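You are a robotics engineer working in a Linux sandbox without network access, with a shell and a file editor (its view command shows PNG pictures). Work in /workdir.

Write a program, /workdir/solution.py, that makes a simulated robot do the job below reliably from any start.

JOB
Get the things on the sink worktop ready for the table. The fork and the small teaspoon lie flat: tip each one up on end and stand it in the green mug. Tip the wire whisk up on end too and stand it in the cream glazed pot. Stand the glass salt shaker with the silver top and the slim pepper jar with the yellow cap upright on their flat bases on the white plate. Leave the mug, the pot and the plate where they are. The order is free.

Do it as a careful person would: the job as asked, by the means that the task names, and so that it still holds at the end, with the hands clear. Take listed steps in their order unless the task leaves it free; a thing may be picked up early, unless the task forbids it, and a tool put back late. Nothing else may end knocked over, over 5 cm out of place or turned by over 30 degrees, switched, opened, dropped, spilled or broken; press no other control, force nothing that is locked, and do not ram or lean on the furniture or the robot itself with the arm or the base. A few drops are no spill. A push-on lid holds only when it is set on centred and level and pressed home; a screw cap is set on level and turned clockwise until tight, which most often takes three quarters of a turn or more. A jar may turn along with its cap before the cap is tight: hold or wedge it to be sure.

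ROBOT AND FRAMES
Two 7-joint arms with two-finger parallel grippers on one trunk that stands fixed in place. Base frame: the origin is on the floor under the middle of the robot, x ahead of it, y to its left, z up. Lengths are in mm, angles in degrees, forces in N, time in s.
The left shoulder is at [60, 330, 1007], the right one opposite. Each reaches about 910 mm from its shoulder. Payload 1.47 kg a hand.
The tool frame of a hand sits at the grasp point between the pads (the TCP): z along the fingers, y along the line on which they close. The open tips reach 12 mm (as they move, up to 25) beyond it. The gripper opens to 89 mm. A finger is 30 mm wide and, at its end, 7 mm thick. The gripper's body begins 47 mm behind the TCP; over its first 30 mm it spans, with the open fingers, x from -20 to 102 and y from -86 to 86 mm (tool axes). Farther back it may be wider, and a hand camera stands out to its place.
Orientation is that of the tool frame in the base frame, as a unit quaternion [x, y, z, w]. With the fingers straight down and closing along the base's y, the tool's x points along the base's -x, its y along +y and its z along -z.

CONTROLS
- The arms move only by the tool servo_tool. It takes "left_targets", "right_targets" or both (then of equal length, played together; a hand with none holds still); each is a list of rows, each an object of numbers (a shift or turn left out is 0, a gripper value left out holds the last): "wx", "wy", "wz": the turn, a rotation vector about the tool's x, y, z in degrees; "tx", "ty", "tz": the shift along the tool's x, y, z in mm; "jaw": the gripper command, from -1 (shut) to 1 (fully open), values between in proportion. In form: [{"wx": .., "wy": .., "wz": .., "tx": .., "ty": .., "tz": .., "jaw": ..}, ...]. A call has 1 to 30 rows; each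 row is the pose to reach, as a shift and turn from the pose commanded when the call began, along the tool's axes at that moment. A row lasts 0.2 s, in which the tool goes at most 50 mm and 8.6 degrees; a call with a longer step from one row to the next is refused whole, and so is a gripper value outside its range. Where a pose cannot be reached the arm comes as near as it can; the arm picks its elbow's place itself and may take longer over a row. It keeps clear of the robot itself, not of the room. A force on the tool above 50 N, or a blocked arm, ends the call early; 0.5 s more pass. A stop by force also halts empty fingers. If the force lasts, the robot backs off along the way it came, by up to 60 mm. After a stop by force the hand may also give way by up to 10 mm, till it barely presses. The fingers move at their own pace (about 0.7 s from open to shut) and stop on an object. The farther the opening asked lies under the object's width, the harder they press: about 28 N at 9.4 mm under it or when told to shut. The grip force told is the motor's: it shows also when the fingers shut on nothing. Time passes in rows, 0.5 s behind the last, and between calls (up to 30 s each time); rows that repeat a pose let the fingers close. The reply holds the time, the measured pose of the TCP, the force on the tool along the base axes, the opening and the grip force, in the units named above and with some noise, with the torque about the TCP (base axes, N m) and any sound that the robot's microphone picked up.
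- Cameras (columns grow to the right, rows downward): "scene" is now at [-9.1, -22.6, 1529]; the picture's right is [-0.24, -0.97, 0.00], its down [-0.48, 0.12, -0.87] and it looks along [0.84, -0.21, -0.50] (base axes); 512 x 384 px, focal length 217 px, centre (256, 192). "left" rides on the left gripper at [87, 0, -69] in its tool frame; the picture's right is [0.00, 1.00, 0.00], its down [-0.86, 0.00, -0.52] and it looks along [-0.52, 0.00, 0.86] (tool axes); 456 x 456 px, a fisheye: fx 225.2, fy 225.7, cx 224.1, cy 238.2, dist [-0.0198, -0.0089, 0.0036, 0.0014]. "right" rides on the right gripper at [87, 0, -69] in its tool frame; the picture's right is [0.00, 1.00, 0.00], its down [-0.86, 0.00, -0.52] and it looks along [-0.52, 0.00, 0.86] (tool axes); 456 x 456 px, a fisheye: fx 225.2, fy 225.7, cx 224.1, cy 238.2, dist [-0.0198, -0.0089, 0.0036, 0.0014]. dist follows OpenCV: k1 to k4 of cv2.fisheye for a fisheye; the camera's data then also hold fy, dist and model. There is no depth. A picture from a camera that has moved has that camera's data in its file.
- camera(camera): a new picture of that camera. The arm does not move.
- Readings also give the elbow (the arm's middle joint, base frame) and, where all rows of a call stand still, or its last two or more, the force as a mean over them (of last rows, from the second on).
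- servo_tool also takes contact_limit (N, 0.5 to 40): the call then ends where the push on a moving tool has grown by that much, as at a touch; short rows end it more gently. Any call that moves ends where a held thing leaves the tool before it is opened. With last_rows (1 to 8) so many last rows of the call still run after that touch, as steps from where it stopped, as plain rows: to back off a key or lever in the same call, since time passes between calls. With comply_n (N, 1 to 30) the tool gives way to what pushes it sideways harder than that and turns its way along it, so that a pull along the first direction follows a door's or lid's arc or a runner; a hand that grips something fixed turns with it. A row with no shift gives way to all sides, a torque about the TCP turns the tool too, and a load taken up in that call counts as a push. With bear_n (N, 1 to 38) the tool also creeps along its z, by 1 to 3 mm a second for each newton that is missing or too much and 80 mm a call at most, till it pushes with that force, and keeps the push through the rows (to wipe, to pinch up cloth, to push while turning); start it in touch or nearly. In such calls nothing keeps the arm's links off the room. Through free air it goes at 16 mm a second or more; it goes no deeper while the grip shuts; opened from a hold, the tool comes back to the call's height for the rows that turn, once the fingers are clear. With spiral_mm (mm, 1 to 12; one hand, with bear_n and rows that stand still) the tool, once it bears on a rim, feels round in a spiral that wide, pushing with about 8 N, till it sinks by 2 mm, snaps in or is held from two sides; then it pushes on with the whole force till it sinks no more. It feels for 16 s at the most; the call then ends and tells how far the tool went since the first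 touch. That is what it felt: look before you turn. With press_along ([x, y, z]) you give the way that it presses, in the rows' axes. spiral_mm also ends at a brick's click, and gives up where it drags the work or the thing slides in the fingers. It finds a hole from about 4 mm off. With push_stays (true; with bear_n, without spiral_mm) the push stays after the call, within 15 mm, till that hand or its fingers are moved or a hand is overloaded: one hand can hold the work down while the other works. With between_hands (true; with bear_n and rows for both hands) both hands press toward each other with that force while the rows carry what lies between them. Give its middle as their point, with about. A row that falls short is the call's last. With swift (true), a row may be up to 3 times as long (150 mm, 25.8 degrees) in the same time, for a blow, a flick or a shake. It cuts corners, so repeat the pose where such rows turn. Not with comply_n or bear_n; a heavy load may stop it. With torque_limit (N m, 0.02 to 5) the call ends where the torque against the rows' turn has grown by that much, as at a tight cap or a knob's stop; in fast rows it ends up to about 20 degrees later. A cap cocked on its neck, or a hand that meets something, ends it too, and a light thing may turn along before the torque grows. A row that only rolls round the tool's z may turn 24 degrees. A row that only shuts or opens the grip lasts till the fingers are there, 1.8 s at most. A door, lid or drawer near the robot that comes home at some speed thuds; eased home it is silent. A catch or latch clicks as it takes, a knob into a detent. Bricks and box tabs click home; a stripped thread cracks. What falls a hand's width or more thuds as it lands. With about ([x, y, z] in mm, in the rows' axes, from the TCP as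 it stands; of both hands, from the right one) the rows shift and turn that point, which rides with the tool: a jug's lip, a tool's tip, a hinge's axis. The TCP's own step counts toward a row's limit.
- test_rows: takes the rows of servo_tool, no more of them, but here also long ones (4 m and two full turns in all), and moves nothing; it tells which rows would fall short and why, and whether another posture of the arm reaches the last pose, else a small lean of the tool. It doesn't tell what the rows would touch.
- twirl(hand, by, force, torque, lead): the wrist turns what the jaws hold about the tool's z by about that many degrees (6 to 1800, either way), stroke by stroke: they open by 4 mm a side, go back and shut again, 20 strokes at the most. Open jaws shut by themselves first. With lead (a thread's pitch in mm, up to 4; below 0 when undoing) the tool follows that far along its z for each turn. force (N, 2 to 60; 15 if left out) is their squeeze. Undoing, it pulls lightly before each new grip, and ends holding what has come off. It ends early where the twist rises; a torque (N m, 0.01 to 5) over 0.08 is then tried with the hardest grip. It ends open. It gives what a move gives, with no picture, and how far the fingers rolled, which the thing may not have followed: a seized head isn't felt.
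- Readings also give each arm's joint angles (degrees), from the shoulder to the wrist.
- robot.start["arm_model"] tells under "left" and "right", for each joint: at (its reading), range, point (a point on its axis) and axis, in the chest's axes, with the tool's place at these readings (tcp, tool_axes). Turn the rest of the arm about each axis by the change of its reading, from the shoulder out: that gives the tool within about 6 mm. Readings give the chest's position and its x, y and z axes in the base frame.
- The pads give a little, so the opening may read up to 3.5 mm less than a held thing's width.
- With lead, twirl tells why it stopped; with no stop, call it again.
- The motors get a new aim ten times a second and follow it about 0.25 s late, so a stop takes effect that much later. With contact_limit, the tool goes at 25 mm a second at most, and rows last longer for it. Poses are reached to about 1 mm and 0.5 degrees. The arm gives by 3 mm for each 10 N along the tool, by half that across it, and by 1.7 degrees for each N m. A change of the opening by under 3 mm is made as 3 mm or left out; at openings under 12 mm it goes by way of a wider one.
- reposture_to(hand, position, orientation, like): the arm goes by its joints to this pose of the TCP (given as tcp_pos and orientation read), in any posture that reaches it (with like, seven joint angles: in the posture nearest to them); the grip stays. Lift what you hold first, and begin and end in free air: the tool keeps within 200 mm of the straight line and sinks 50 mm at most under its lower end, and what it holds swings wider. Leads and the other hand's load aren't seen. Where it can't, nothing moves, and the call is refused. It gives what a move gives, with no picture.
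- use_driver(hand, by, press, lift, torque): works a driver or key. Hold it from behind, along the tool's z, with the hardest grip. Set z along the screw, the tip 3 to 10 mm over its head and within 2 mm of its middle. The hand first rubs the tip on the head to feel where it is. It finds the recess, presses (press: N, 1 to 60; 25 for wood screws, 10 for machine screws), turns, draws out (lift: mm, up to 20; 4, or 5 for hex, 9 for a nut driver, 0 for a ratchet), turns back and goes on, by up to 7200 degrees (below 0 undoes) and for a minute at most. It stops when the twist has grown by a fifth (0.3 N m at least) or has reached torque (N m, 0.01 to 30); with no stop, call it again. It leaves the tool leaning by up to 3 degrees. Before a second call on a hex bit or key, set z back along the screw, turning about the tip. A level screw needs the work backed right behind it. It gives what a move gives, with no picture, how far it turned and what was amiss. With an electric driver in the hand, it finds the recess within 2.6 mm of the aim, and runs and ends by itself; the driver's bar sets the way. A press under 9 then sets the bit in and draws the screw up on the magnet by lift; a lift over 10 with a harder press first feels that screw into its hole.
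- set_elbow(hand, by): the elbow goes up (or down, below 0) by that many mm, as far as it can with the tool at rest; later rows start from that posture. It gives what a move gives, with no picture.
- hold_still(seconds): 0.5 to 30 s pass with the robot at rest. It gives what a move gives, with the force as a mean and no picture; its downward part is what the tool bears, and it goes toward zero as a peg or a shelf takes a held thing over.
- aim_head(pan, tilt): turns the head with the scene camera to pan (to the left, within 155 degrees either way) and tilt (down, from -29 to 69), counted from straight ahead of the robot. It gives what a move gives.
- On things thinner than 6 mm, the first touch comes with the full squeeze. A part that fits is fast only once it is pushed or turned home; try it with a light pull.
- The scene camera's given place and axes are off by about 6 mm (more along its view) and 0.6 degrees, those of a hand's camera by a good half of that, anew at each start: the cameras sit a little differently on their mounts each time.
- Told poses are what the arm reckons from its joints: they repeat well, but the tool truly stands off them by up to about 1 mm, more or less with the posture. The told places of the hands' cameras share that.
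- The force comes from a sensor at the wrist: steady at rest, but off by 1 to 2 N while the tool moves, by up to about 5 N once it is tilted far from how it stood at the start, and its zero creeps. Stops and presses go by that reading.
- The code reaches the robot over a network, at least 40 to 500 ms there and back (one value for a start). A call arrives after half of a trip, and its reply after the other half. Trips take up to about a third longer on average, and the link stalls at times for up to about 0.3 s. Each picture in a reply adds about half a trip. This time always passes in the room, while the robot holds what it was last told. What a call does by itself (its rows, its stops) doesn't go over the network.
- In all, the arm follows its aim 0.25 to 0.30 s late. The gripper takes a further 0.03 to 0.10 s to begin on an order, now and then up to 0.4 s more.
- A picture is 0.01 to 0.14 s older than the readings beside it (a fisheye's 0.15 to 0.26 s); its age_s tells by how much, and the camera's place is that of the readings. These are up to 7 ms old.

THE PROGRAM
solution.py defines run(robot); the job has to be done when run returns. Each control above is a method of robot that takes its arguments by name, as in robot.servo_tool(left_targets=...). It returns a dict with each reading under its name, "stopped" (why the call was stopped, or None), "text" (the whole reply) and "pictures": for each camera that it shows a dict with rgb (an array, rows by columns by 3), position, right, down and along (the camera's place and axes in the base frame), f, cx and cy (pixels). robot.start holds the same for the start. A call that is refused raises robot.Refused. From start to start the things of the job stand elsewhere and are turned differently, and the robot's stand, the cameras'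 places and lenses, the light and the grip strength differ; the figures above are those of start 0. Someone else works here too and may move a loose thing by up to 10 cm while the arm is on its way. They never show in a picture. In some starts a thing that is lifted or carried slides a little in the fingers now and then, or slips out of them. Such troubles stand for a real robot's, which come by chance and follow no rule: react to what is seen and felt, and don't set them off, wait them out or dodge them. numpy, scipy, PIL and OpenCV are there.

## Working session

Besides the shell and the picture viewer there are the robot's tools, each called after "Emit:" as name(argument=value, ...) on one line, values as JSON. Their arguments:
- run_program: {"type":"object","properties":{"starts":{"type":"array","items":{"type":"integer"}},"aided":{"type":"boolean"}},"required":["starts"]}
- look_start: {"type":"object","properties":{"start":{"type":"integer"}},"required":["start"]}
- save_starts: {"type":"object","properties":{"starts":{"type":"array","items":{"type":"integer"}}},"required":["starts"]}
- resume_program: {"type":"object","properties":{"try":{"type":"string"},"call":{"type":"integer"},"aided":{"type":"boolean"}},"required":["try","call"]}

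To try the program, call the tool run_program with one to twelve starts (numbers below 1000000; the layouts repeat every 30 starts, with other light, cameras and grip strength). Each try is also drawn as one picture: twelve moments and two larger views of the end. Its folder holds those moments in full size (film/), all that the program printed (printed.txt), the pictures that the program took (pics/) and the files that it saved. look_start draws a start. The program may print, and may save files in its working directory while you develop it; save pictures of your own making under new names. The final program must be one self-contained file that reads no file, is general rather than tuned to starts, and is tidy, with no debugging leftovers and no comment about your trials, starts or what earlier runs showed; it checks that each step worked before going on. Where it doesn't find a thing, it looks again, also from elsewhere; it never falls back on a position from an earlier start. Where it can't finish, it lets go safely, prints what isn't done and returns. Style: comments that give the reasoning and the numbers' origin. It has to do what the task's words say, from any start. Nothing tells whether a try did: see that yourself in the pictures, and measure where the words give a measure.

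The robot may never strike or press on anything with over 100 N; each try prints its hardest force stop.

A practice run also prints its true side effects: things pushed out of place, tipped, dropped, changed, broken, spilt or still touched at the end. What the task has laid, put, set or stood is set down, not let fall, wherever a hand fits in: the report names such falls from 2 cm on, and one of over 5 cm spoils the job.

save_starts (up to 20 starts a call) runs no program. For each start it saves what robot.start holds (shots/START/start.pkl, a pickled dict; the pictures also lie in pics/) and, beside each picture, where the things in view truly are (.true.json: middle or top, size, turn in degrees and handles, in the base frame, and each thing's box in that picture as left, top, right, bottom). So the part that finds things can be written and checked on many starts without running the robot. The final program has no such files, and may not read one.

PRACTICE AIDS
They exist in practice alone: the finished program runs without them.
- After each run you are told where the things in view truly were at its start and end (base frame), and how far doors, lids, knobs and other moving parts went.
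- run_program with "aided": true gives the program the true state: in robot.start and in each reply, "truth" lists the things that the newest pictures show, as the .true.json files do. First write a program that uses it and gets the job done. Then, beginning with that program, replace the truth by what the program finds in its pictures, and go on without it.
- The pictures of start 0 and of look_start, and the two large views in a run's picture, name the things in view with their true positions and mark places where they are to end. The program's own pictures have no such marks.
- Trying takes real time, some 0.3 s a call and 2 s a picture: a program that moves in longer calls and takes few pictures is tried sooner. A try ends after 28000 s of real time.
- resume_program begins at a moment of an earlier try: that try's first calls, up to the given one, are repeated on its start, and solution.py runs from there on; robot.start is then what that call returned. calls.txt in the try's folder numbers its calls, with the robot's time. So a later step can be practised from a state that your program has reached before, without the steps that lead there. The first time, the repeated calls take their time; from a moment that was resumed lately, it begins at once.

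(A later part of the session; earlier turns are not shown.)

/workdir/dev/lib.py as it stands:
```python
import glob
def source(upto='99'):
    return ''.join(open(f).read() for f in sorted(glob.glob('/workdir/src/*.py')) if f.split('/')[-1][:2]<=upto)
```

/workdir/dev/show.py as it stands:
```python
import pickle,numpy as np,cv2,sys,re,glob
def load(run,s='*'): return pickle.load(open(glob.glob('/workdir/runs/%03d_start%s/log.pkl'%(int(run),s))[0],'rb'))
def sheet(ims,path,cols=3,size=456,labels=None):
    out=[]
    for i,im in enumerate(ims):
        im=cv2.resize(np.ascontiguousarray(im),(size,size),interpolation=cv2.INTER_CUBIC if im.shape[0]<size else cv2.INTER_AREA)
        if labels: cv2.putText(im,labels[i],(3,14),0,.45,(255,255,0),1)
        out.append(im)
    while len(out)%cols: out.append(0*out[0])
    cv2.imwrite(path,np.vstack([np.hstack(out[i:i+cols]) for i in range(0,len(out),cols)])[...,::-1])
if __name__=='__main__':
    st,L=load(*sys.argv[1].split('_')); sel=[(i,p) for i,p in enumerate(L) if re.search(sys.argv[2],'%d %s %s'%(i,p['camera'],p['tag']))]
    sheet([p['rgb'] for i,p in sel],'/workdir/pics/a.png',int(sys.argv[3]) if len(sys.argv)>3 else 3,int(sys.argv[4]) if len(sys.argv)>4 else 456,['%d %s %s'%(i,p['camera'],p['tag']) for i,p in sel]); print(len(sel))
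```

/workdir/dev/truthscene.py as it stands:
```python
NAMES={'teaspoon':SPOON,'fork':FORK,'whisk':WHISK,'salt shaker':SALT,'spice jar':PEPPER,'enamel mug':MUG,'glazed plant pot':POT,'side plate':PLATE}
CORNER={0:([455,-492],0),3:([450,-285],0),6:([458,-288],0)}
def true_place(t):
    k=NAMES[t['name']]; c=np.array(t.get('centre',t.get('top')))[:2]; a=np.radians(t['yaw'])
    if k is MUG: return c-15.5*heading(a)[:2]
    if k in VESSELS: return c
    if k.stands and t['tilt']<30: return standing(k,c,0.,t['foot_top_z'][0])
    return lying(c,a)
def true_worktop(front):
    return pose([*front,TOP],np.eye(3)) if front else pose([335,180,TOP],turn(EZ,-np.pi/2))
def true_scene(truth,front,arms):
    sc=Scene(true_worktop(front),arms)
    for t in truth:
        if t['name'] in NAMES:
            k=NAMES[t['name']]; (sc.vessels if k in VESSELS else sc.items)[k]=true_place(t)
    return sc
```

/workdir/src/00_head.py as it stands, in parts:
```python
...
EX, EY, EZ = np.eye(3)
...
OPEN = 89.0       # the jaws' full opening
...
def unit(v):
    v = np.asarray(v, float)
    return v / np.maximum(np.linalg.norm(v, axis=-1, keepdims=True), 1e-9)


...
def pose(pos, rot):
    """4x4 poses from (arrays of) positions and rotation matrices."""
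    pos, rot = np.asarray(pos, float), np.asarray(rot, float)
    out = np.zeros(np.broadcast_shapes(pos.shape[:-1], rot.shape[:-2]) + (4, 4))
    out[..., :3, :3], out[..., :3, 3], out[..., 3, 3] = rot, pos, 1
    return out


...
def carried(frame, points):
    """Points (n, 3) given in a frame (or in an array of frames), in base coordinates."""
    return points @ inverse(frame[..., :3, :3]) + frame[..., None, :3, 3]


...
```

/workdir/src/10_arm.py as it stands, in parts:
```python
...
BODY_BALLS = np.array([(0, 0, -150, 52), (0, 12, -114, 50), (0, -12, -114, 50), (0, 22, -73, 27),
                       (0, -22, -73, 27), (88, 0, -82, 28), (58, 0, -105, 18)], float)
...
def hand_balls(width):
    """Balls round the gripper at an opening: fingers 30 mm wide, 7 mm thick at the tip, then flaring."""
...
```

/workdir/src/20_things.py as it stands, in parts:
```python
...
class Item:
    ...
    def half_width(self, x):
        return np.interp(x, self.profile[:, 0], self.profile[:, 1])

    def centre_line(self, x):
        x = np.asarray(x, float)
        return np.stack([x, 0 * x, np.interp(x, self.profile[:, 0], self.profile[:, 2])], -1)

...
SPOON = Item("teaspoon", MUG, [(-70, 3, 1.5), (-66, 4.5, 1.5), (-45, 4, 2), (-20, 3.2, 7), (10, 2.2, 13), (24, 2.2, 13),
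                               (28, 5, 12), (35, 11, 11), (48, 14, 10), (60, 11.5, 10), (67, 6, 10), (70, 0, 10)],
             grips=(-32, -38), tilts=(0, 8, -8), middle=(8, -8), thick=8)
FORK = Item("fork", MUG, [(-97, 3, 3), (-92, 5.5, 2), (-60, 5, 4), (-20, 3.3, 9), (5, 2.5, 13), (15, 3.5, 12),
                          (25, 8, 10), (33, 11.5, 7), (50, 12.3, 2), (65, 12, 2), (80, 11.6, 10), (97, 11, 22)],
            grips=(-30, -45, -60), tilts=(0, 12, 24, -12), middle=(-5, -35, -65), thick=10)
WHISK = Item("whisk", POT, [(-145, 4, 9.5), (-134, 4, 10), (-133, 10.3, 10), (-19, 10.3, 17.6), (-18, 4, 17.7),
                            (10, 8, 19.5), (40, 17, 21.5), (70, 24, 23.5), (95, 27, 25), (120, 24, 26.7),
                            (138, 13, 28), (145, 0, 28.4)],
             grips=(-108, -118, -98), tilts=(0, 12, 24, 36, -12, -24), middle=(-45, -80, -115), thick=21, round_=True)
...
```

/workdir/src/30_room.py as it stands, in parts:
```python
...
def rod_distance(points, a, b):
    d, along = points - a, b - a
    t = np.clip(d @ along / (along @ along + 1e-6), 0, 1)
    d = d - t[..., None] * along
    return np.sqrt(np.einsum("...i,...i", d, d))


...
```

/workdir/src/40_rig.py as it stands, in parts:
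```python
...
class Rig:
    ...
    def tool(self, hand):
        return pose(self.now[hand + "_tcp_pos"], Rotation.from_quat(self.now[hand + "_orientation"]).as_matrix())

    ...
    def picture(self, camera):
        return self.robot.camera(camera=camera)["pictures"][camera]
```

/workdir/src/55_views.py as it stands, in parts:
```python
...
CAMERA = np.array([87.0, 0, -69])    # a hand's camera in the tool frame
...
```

View /workdir/pics/a.png

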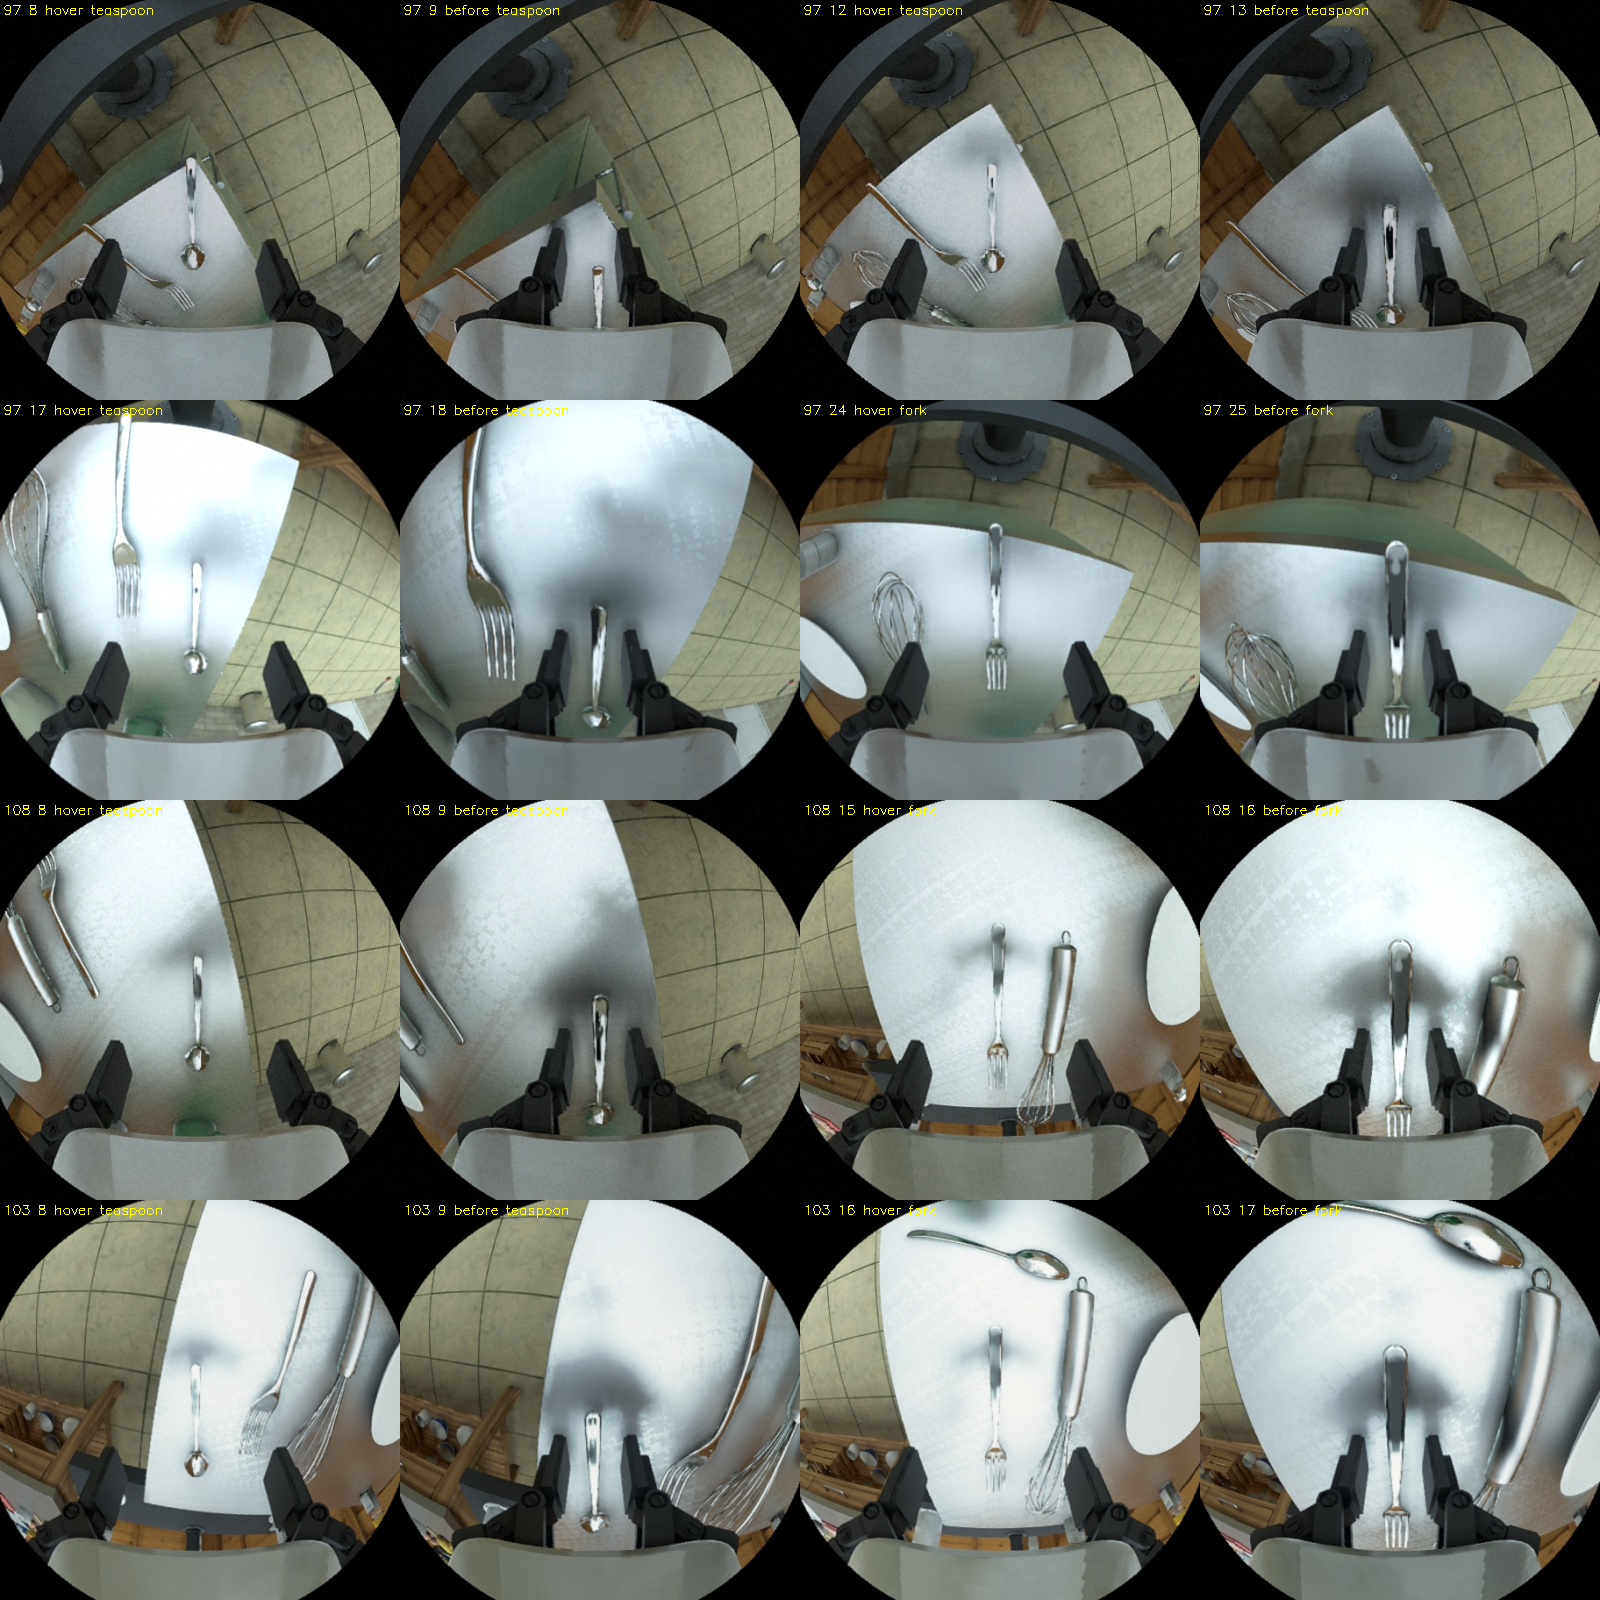

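```bash
cd /workdir; cat > src/60_see.py <<'EOF'


# --------------------------------------------------------------------------- pictures

SIZE = 520        # pictures are redrawn in stereographic projection, which is quick to compute and keeps angles
FOCAL = 450.0     # twice the cameras' focal length keeps their resolution
BINS = 12         # edge directions
PIXELS = (np.indices((SIZE, SIZE))[::-1].transpose(1, 2, 0) - SIZE / 2) / FOCAL
RAYS = unit(np.dstack([2 * PIXELS, 1 - (PIXELS ** 2).sum(-1)]))


def blur(image, sigma):
    return cv2.GaussianBlur(image, (0, 0), sigma)


class View:
    """A picture with its camera's pose, reduced to its edges and to where it is yellow."""

    def __init__(self, picture, tool=None, width=OPEN):
        self.eye = np.array(picture["position"], float)
        self.axes = np.array([picture["right"], picture["down"], picture["along"]], float)
        angle = np.arccos(RAYS[..., 2])
        if picture.get("model") == "fisheye":
            radius = angle * np.polyval([*picture["dist"][::-1], 1], angle ** 2)
        else:
            radius = np.tan(np.minimum(angle, 1.3))
        source = unit(PIXELS) * radius[..., None] * [picture["f"], picture.get("fy", picture["f"])]
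        source = (source + [picture["cx"], picture["cy"]]).astype(np.float32)
        self.rgb = cv2.remap(np.float32(picture["rgb"]), source, None, cv2.INTER_CUBIC, borderMode=cv2.BORDER_REPLICATE)
        # The fisheye's round field ends at about 63 degrees.
        self.free = (angle < 1.07) & (source > 0).all(-1) & (source < np.array(picture["rgb"].shape[1::-1]) - 1).all(-1)
        if tool is not None:
            self.free &= ~gripper_mask(RAYS @ self.axes @ tool[:3, :3], width)

    def project(self, points):
        d = (np.float32(points) - np.float32(self.eye)) @ np.float32(self.axes.T)
        scale = FOCAL / (np.sqrt(np.einsum("...i,...i", d, d)) + d[..., 2] + 1e-3)
        return d[..., :2] * scale[..., None] + SIZE / 2

    @cached_property
    def edges(self):
        """Strength (0 to 1) and direction of the crests of the colour gradient."""
        smooth = blur(self.rgb, 0.8)
        gx, gy = (cv2.Sobel(smooth, cv2.CV_32F, *order, scale=1 / 8) for order in ((1, 0), (0, 1)))
        a, b = blur((gx * gx - gy * gy).mean(-1), 0.7), blur((2 * gx * gy).mean(-1), 0.7)
        power, normal = np.hypot(a, b), np.arctan2(b, a) / 2
        here = np.float32(PIXELS * FOCAL + SIZE / 2)
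        step = np.dstack([np.cos(normal), np.sin(normal)])
        crest = np.all([power >= cv2.remap(power, here + s * step, None, cv2.INTER_LINEAR) for s in (1, -1)], 0)
        grain = np.percentile(power[self.free & (smooth.min(-1) < 250)], 25)
        return crest * power ** 2 / (power ** 2 + (12 * grain + 1) ** 2), normal + np.pi / 2


def gripper_mask(rays, width):
    """Which rays (in the tool's axes) of a hand's camera meet its own gripper."""
    balls = hand_balls(width)[len(BODY_BALLS):]
    to = balls[:, :3] - CAMERA
    limit = np.cos(np.arcsin((balls[:, 3] + 2) / np.linalg.norm(to, axis=1)))
    return (np.float32(rays) @ np.float32(unit(to).T) > limit).any(-1) | (rays[..., 0] < -2 * rays[..., 2])
EOF
cat > dev/per.py <<'EOF'
import lib,pickle,glob,re,time,sys
from show import sheet
exec(lib.source('79')); exec(open('/workdir/dev/truthscene.py').read())
RUNS=sorted(glob.glob('/workdir/runs/*/log.pkl'))
def log(name): return pickle.load(open([r for r in RUNS if re.search(name,r)][-1],'rb'))
def view(p):
    c=p['camera']
    return View(p) if c=='scene' else View(p,p['tools'][c],p['widths'][c])
np.set_printoptions(precision=2,suppress=True,linewidth=150)
EOF
cd dev; python3 - <<'EOF'
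from per import *
ims=[]
for name,idx in (('018_start97',[2,13,17]),('013_start4',[0,4,12])):
    st,L=log(name)
    for i in idx:
        t=time.time(); v=view(L[i]); t1=time.time(); e,a=v.edges; print(L[i]['tag'],t1-t,time.time()-t1)
        im=np.clip(v.rgb,0,255).astype('u1'); im[~v.free,0]=160
        ims+=[im,np.dstack([(255-255*e*v.free).astype('u1')]*3)]
sheet(ims,'/workdir/pics/a.png',4,480)
EOF
```

```text
survey 0.04942464828491211 0.03041362762451172
before teaspoon 0.028934240341186523 0.029810190200805664
hover teaspoon 0.023523569107055664 0.03426241874694824
survey 0.0354924201965332 0.02994227409362793
close teaspoon 0.029188156127929688 0.029989004135131836
close fork 0.02325153350830078 0.0296933650970459
```

View /workdir/pics/a.png

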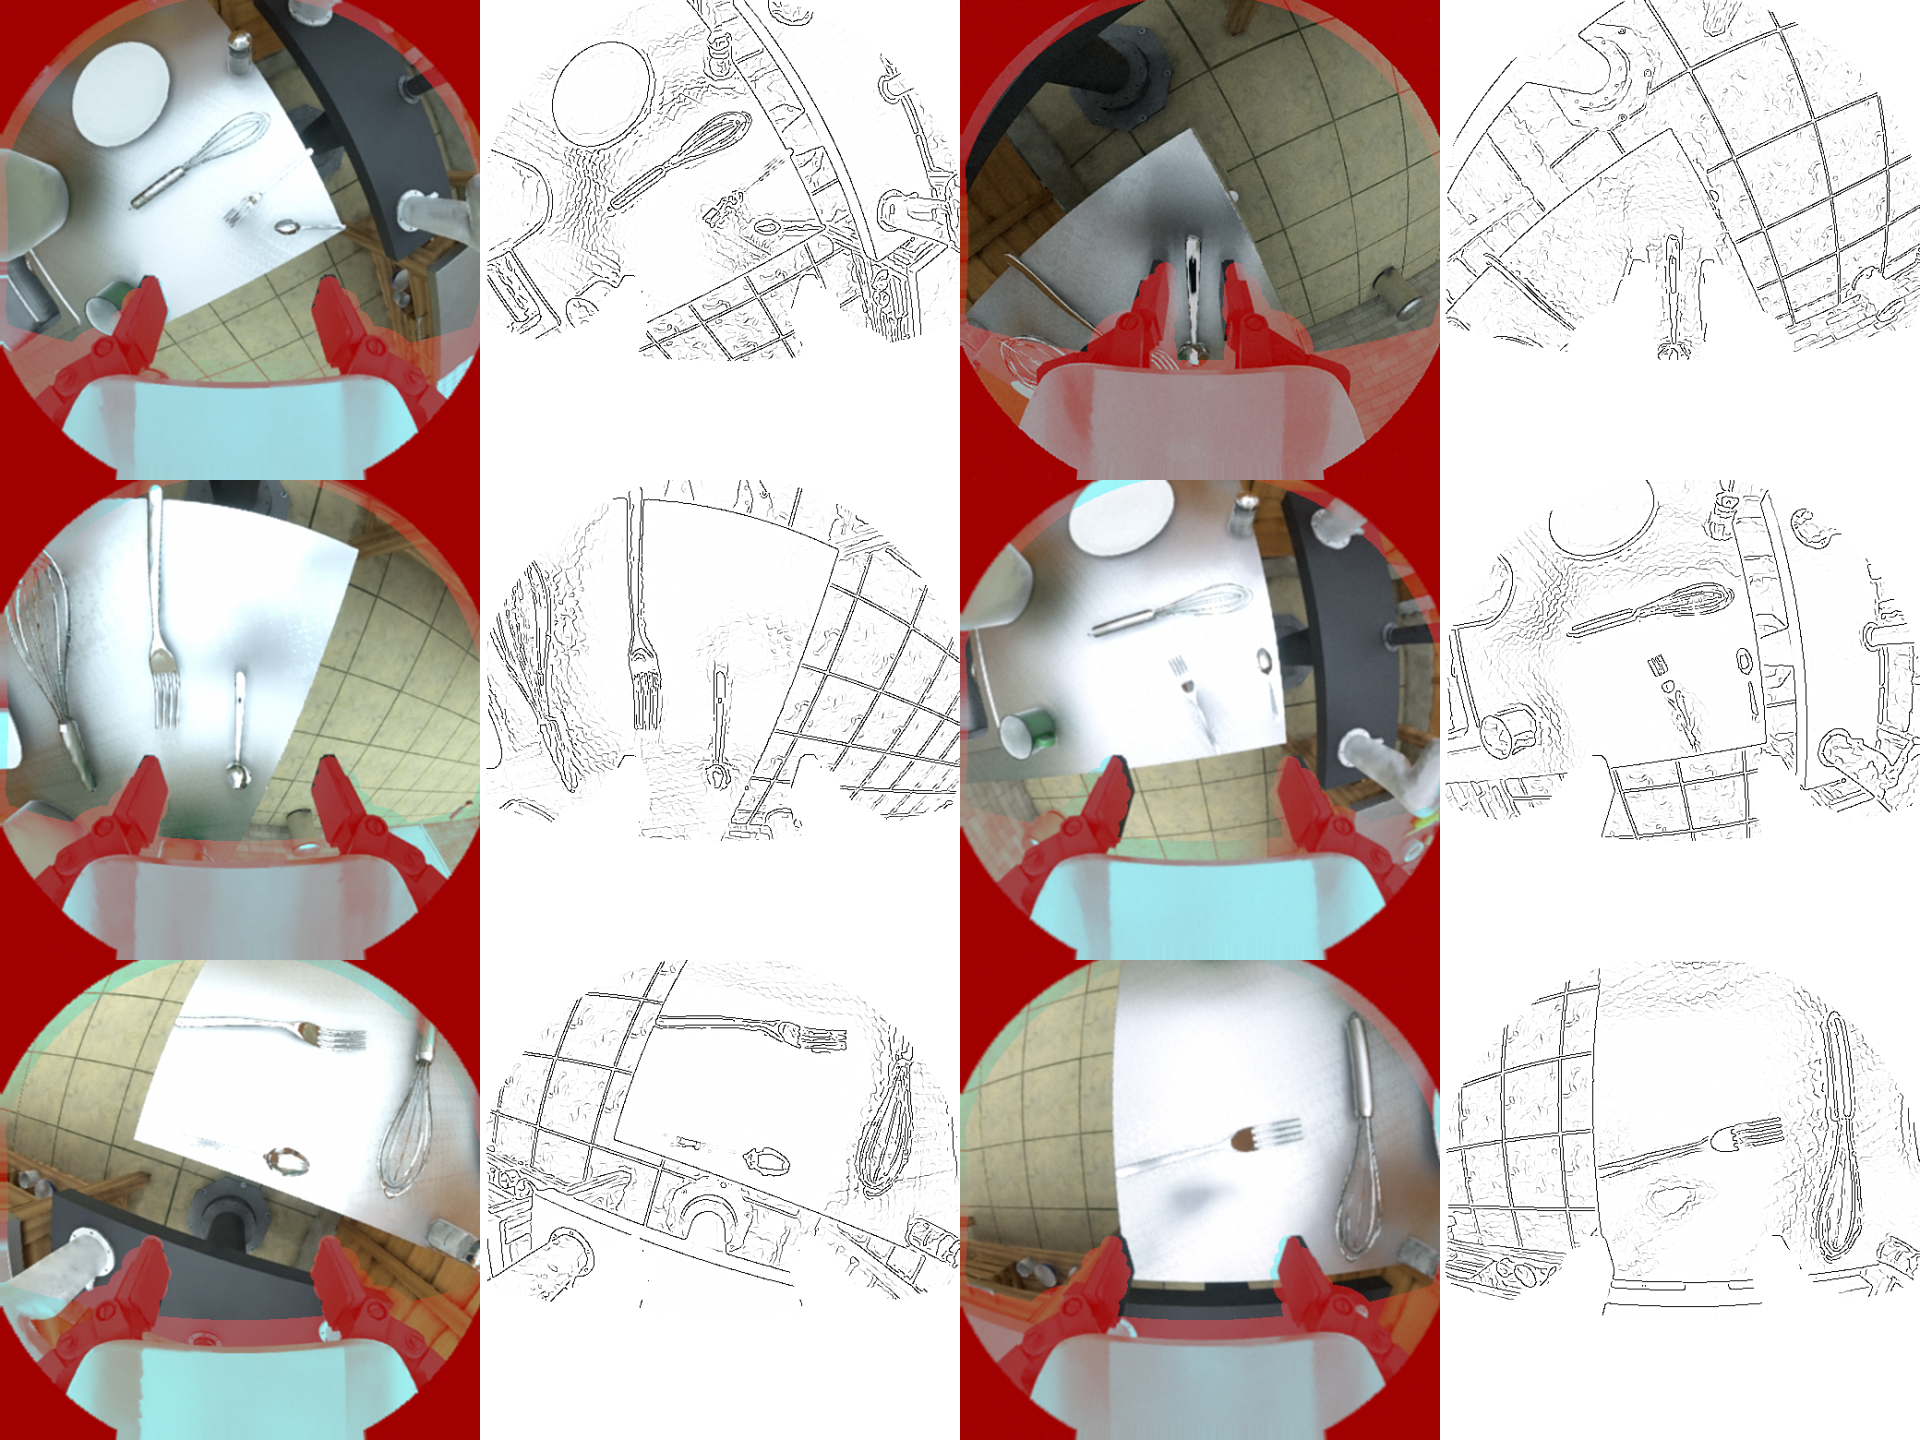

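```bash
cd /workdir; cat > src/60_see.py <<'EOF'


# --------------------------------------------------------------------------- pictures

SIZE = 520        # pictures are redrawn in stereographic projection, which is quick to compute and keeps angles
FOCAL = 450.0     # twice the cameras' focal length keeps their resolution
BINS = 12         # edge directions
PIXELS = np.float32(np.dstack(np.indices((SIZE, SIZE))[::-1]))
PLANE = (PIXELS - SIZE / 2) / FOCAL
RAYS = unit(np.dstack([2 * PLANE, 1 - (PLANE ** 2).sum(-1)]))


def blur(image, sigma):
    return cv2.GaussianBlur(image, (0, 0), sigma)


def gripper_mask(rays, width):
    """Which rays of a hand's camera (in the tool's axes) meet its own gripper; 4 mm allow for the mount's error."""
    balls = hand_balls(width)[len(BODY_BALLS):]
    to = balls[:, :3] - CAMERA
    limit = np.cos(np.arcsin((balls[:, 3] + 4) / np.linalg.norm(to, axis=1)))
    return (np.float32(rays) @ np.float32(unit(to).T) > limit).any(-1) | (rays[..., 0] < -2 * rays[..., 2])


class View:
    """A picture with its camera's pose, reduced to its edges."""

    def __init__(self, picture, tool=None, width=OPEN):
        self.eye = np.array(picture["position"], float)
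        self.axes = np.array([picture["right"], picture["down"], picture["along"]], float)
        angle = np.arccos(RAYS[..., 2])
        if picture.get("model") == "fisheye":
            radius = angle * np.polyval([*picture["dist"][::-1], 1], angle ** 2)
        else:
            radius = np.tan(np.minimum(angle, 1.3))
        source = unit(PLANE) * radius[..., None] * [picture["f"], picture.get("fy", picture["f"])]
        source = np.float32(source + [picture["cx"], picture["cy"]])
        self.rgb = cv2.remap(np.float32(picture["rgb"]), source, None, cv2.INTER_CUBIC, borderMode=cv2.BORDER_REPLICATE)
        # The fisheye's round field ends at about 63 degrees.
        self.free = (angle < 1.07) & (source > 0).all(-1) & (source < np.array(picture["rgb"].shape[1::-1]) - 1).all(-1)
        if tool is not None:
            self.free &= ~gripper_mask(RAYS @ self.axes @ tool[:3, :3], width)
        self.edges = self._edges()
        self._evidence = {}

    def project(self, points):
        d = (np.float32(points) - np.float32(self.eye)) @ np.float32(self.axes.T)
        scale = FOCAL / (np.sqrt(np.einsum("...i,...i", d, d)) + d[..., 2] + 1e-3)
        return d[..., :2] * scale[..., None] + SIZE / 2

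    def _edges(self):
        """The crests of the colour gradient, as a strength from 0 to 1 for each direction."""
        smooth = blur(self.rgb, 0.8)
        gx, gy = (cv2.Sobel(smooth, cv2.CV_32F, *order, scale=1 / 8) for order in ((1, 0), (0, 1)))
        a, b = blur((gx * gx - gy * gy).mean(-1), 0.7), blur((2 * gx * gy).mean(-1), 0.7)
        slope, normal = np.sqrt(np.hypot(a, b)), np.arctan2(b, a) / 2
        step = np.dstack([np.cos(normal), np.sin(normal)])
        beside = [cv2.remap(slope, PIXELS + k * step, None, cv2.INTER_LINEAR) for k in (1, -1, 3, -3)]
        # Blurred reflections in the worktop are steep too, but have no crest that stands out.
        height = (slope >= np.maximum(*beside[:2])) * np.maximum(slope - np.minimum(*beside[2:]), 0)
        grain = np.percentile(slope[self.free & (smooth.min(-1) < 250)], 25)
        strength = self.free * height ** 4 / (height ** 4 + (2 * grain + 0.6) ** 4)
        off = normal[..., None] + np.pi / 2 - np.float32(np.arange(BINS) * np.pi / BINS)
        return np.float32(strength[..., None] * np.exp(-(np.sin(off) / 0.33) ** 2))

    def evidence(self, sigma):
        """For each pixel and direction, the log odds that an outline passes there, give or take sigma pixels."""
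        level = max(round(2 * np.log2(sigma)), 0)
        if level not in self._evidence:
            sigma = 2 ** (level / 2)
            near = np.minimum(blur(self.edges, sigma) * 2.7 * sigma, 1)
            # An edge counts for little where such edges are all about, and a missing one where glare hides it.
            small = cv2.resize(near, None, fx=0.25, fy=0.25, interpolation=cv2.INTER_AREA)
            clutter = np.clip(cv2.resize(blur(small, 2 + sigma / 2), (SIZE, SIZE)) + 0.05, 0.15, 0.6)
            shows = 0.75 - 0.35 * blur(np.float32(self.rgb.min(-1) > 244), 2)[..., None]
            odds = near * np.log(np.maximum(shows / clutter, 1.2)) + (1 - near) * np.log((1 - shows) / (1 - clutter * shows / 0.75))
            self._evidence[level] = odds.astype(np.float16)
        return self._evidence[level]
EOF
cd dev; cat > avg.py <<'EOF'
from per import *
from cam import project
# rectified close-ups at the true pose, with the model's edges on top
out=[]
for item in (SPOON,FORK,WHISK):
    ims=[]
    for r in RUNS:
        st,L=pickle.load(open(r,'rb'))
        for p in L:
            if p['tag'] in('hover '+item.name,'close '+item.name) and p['camera']!='scene':
                t=[t for t in p['truth'] if NAMES.get(t['name']) is item]
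                if not t or t[0]['tilt']>3: continue
                f=true_place(t[0]); res=0.25 if item is not WHISK else .4
                xs=np.arange(-110*res/.25,110*res/.25,res); ys=np.arange(-24*res/.25,24*res/.25,res)
                P=item.centre_line(xs)[None]+ys[:,None,None]*EY
                uv,ok=project(p,carried(f,P.reshape(-1,3)).reshape(P.shape))
                im=cv2.remap(p['rgb'],uv.astype('f4'),None,cv2.INTER_CUBIC)
                for s in (1,-1):
                    x=np.arange(*item.ends,1.5)
                    for u,v in zip((x-xs[0])/res,(s*item.half_width(x)-ys[0])/res): cv2.circle(im,(int(u),int(v)),1,(255,0,0),-1)
                ims.append(im[:192,:880])
    out.append(np.vstack([ims[k] for k in np.linspace(0,len(ims)-1,8).astype(int)]))
cv2.imwrite('/workdir/pics/a.png',cv2.resize(np.hstack(out),None,fx=.72,fy=.72,interpolation=cv2.INTER_AREA)[...,::-1])
EOF
python3 avg.py
```

```text
(no output)
```

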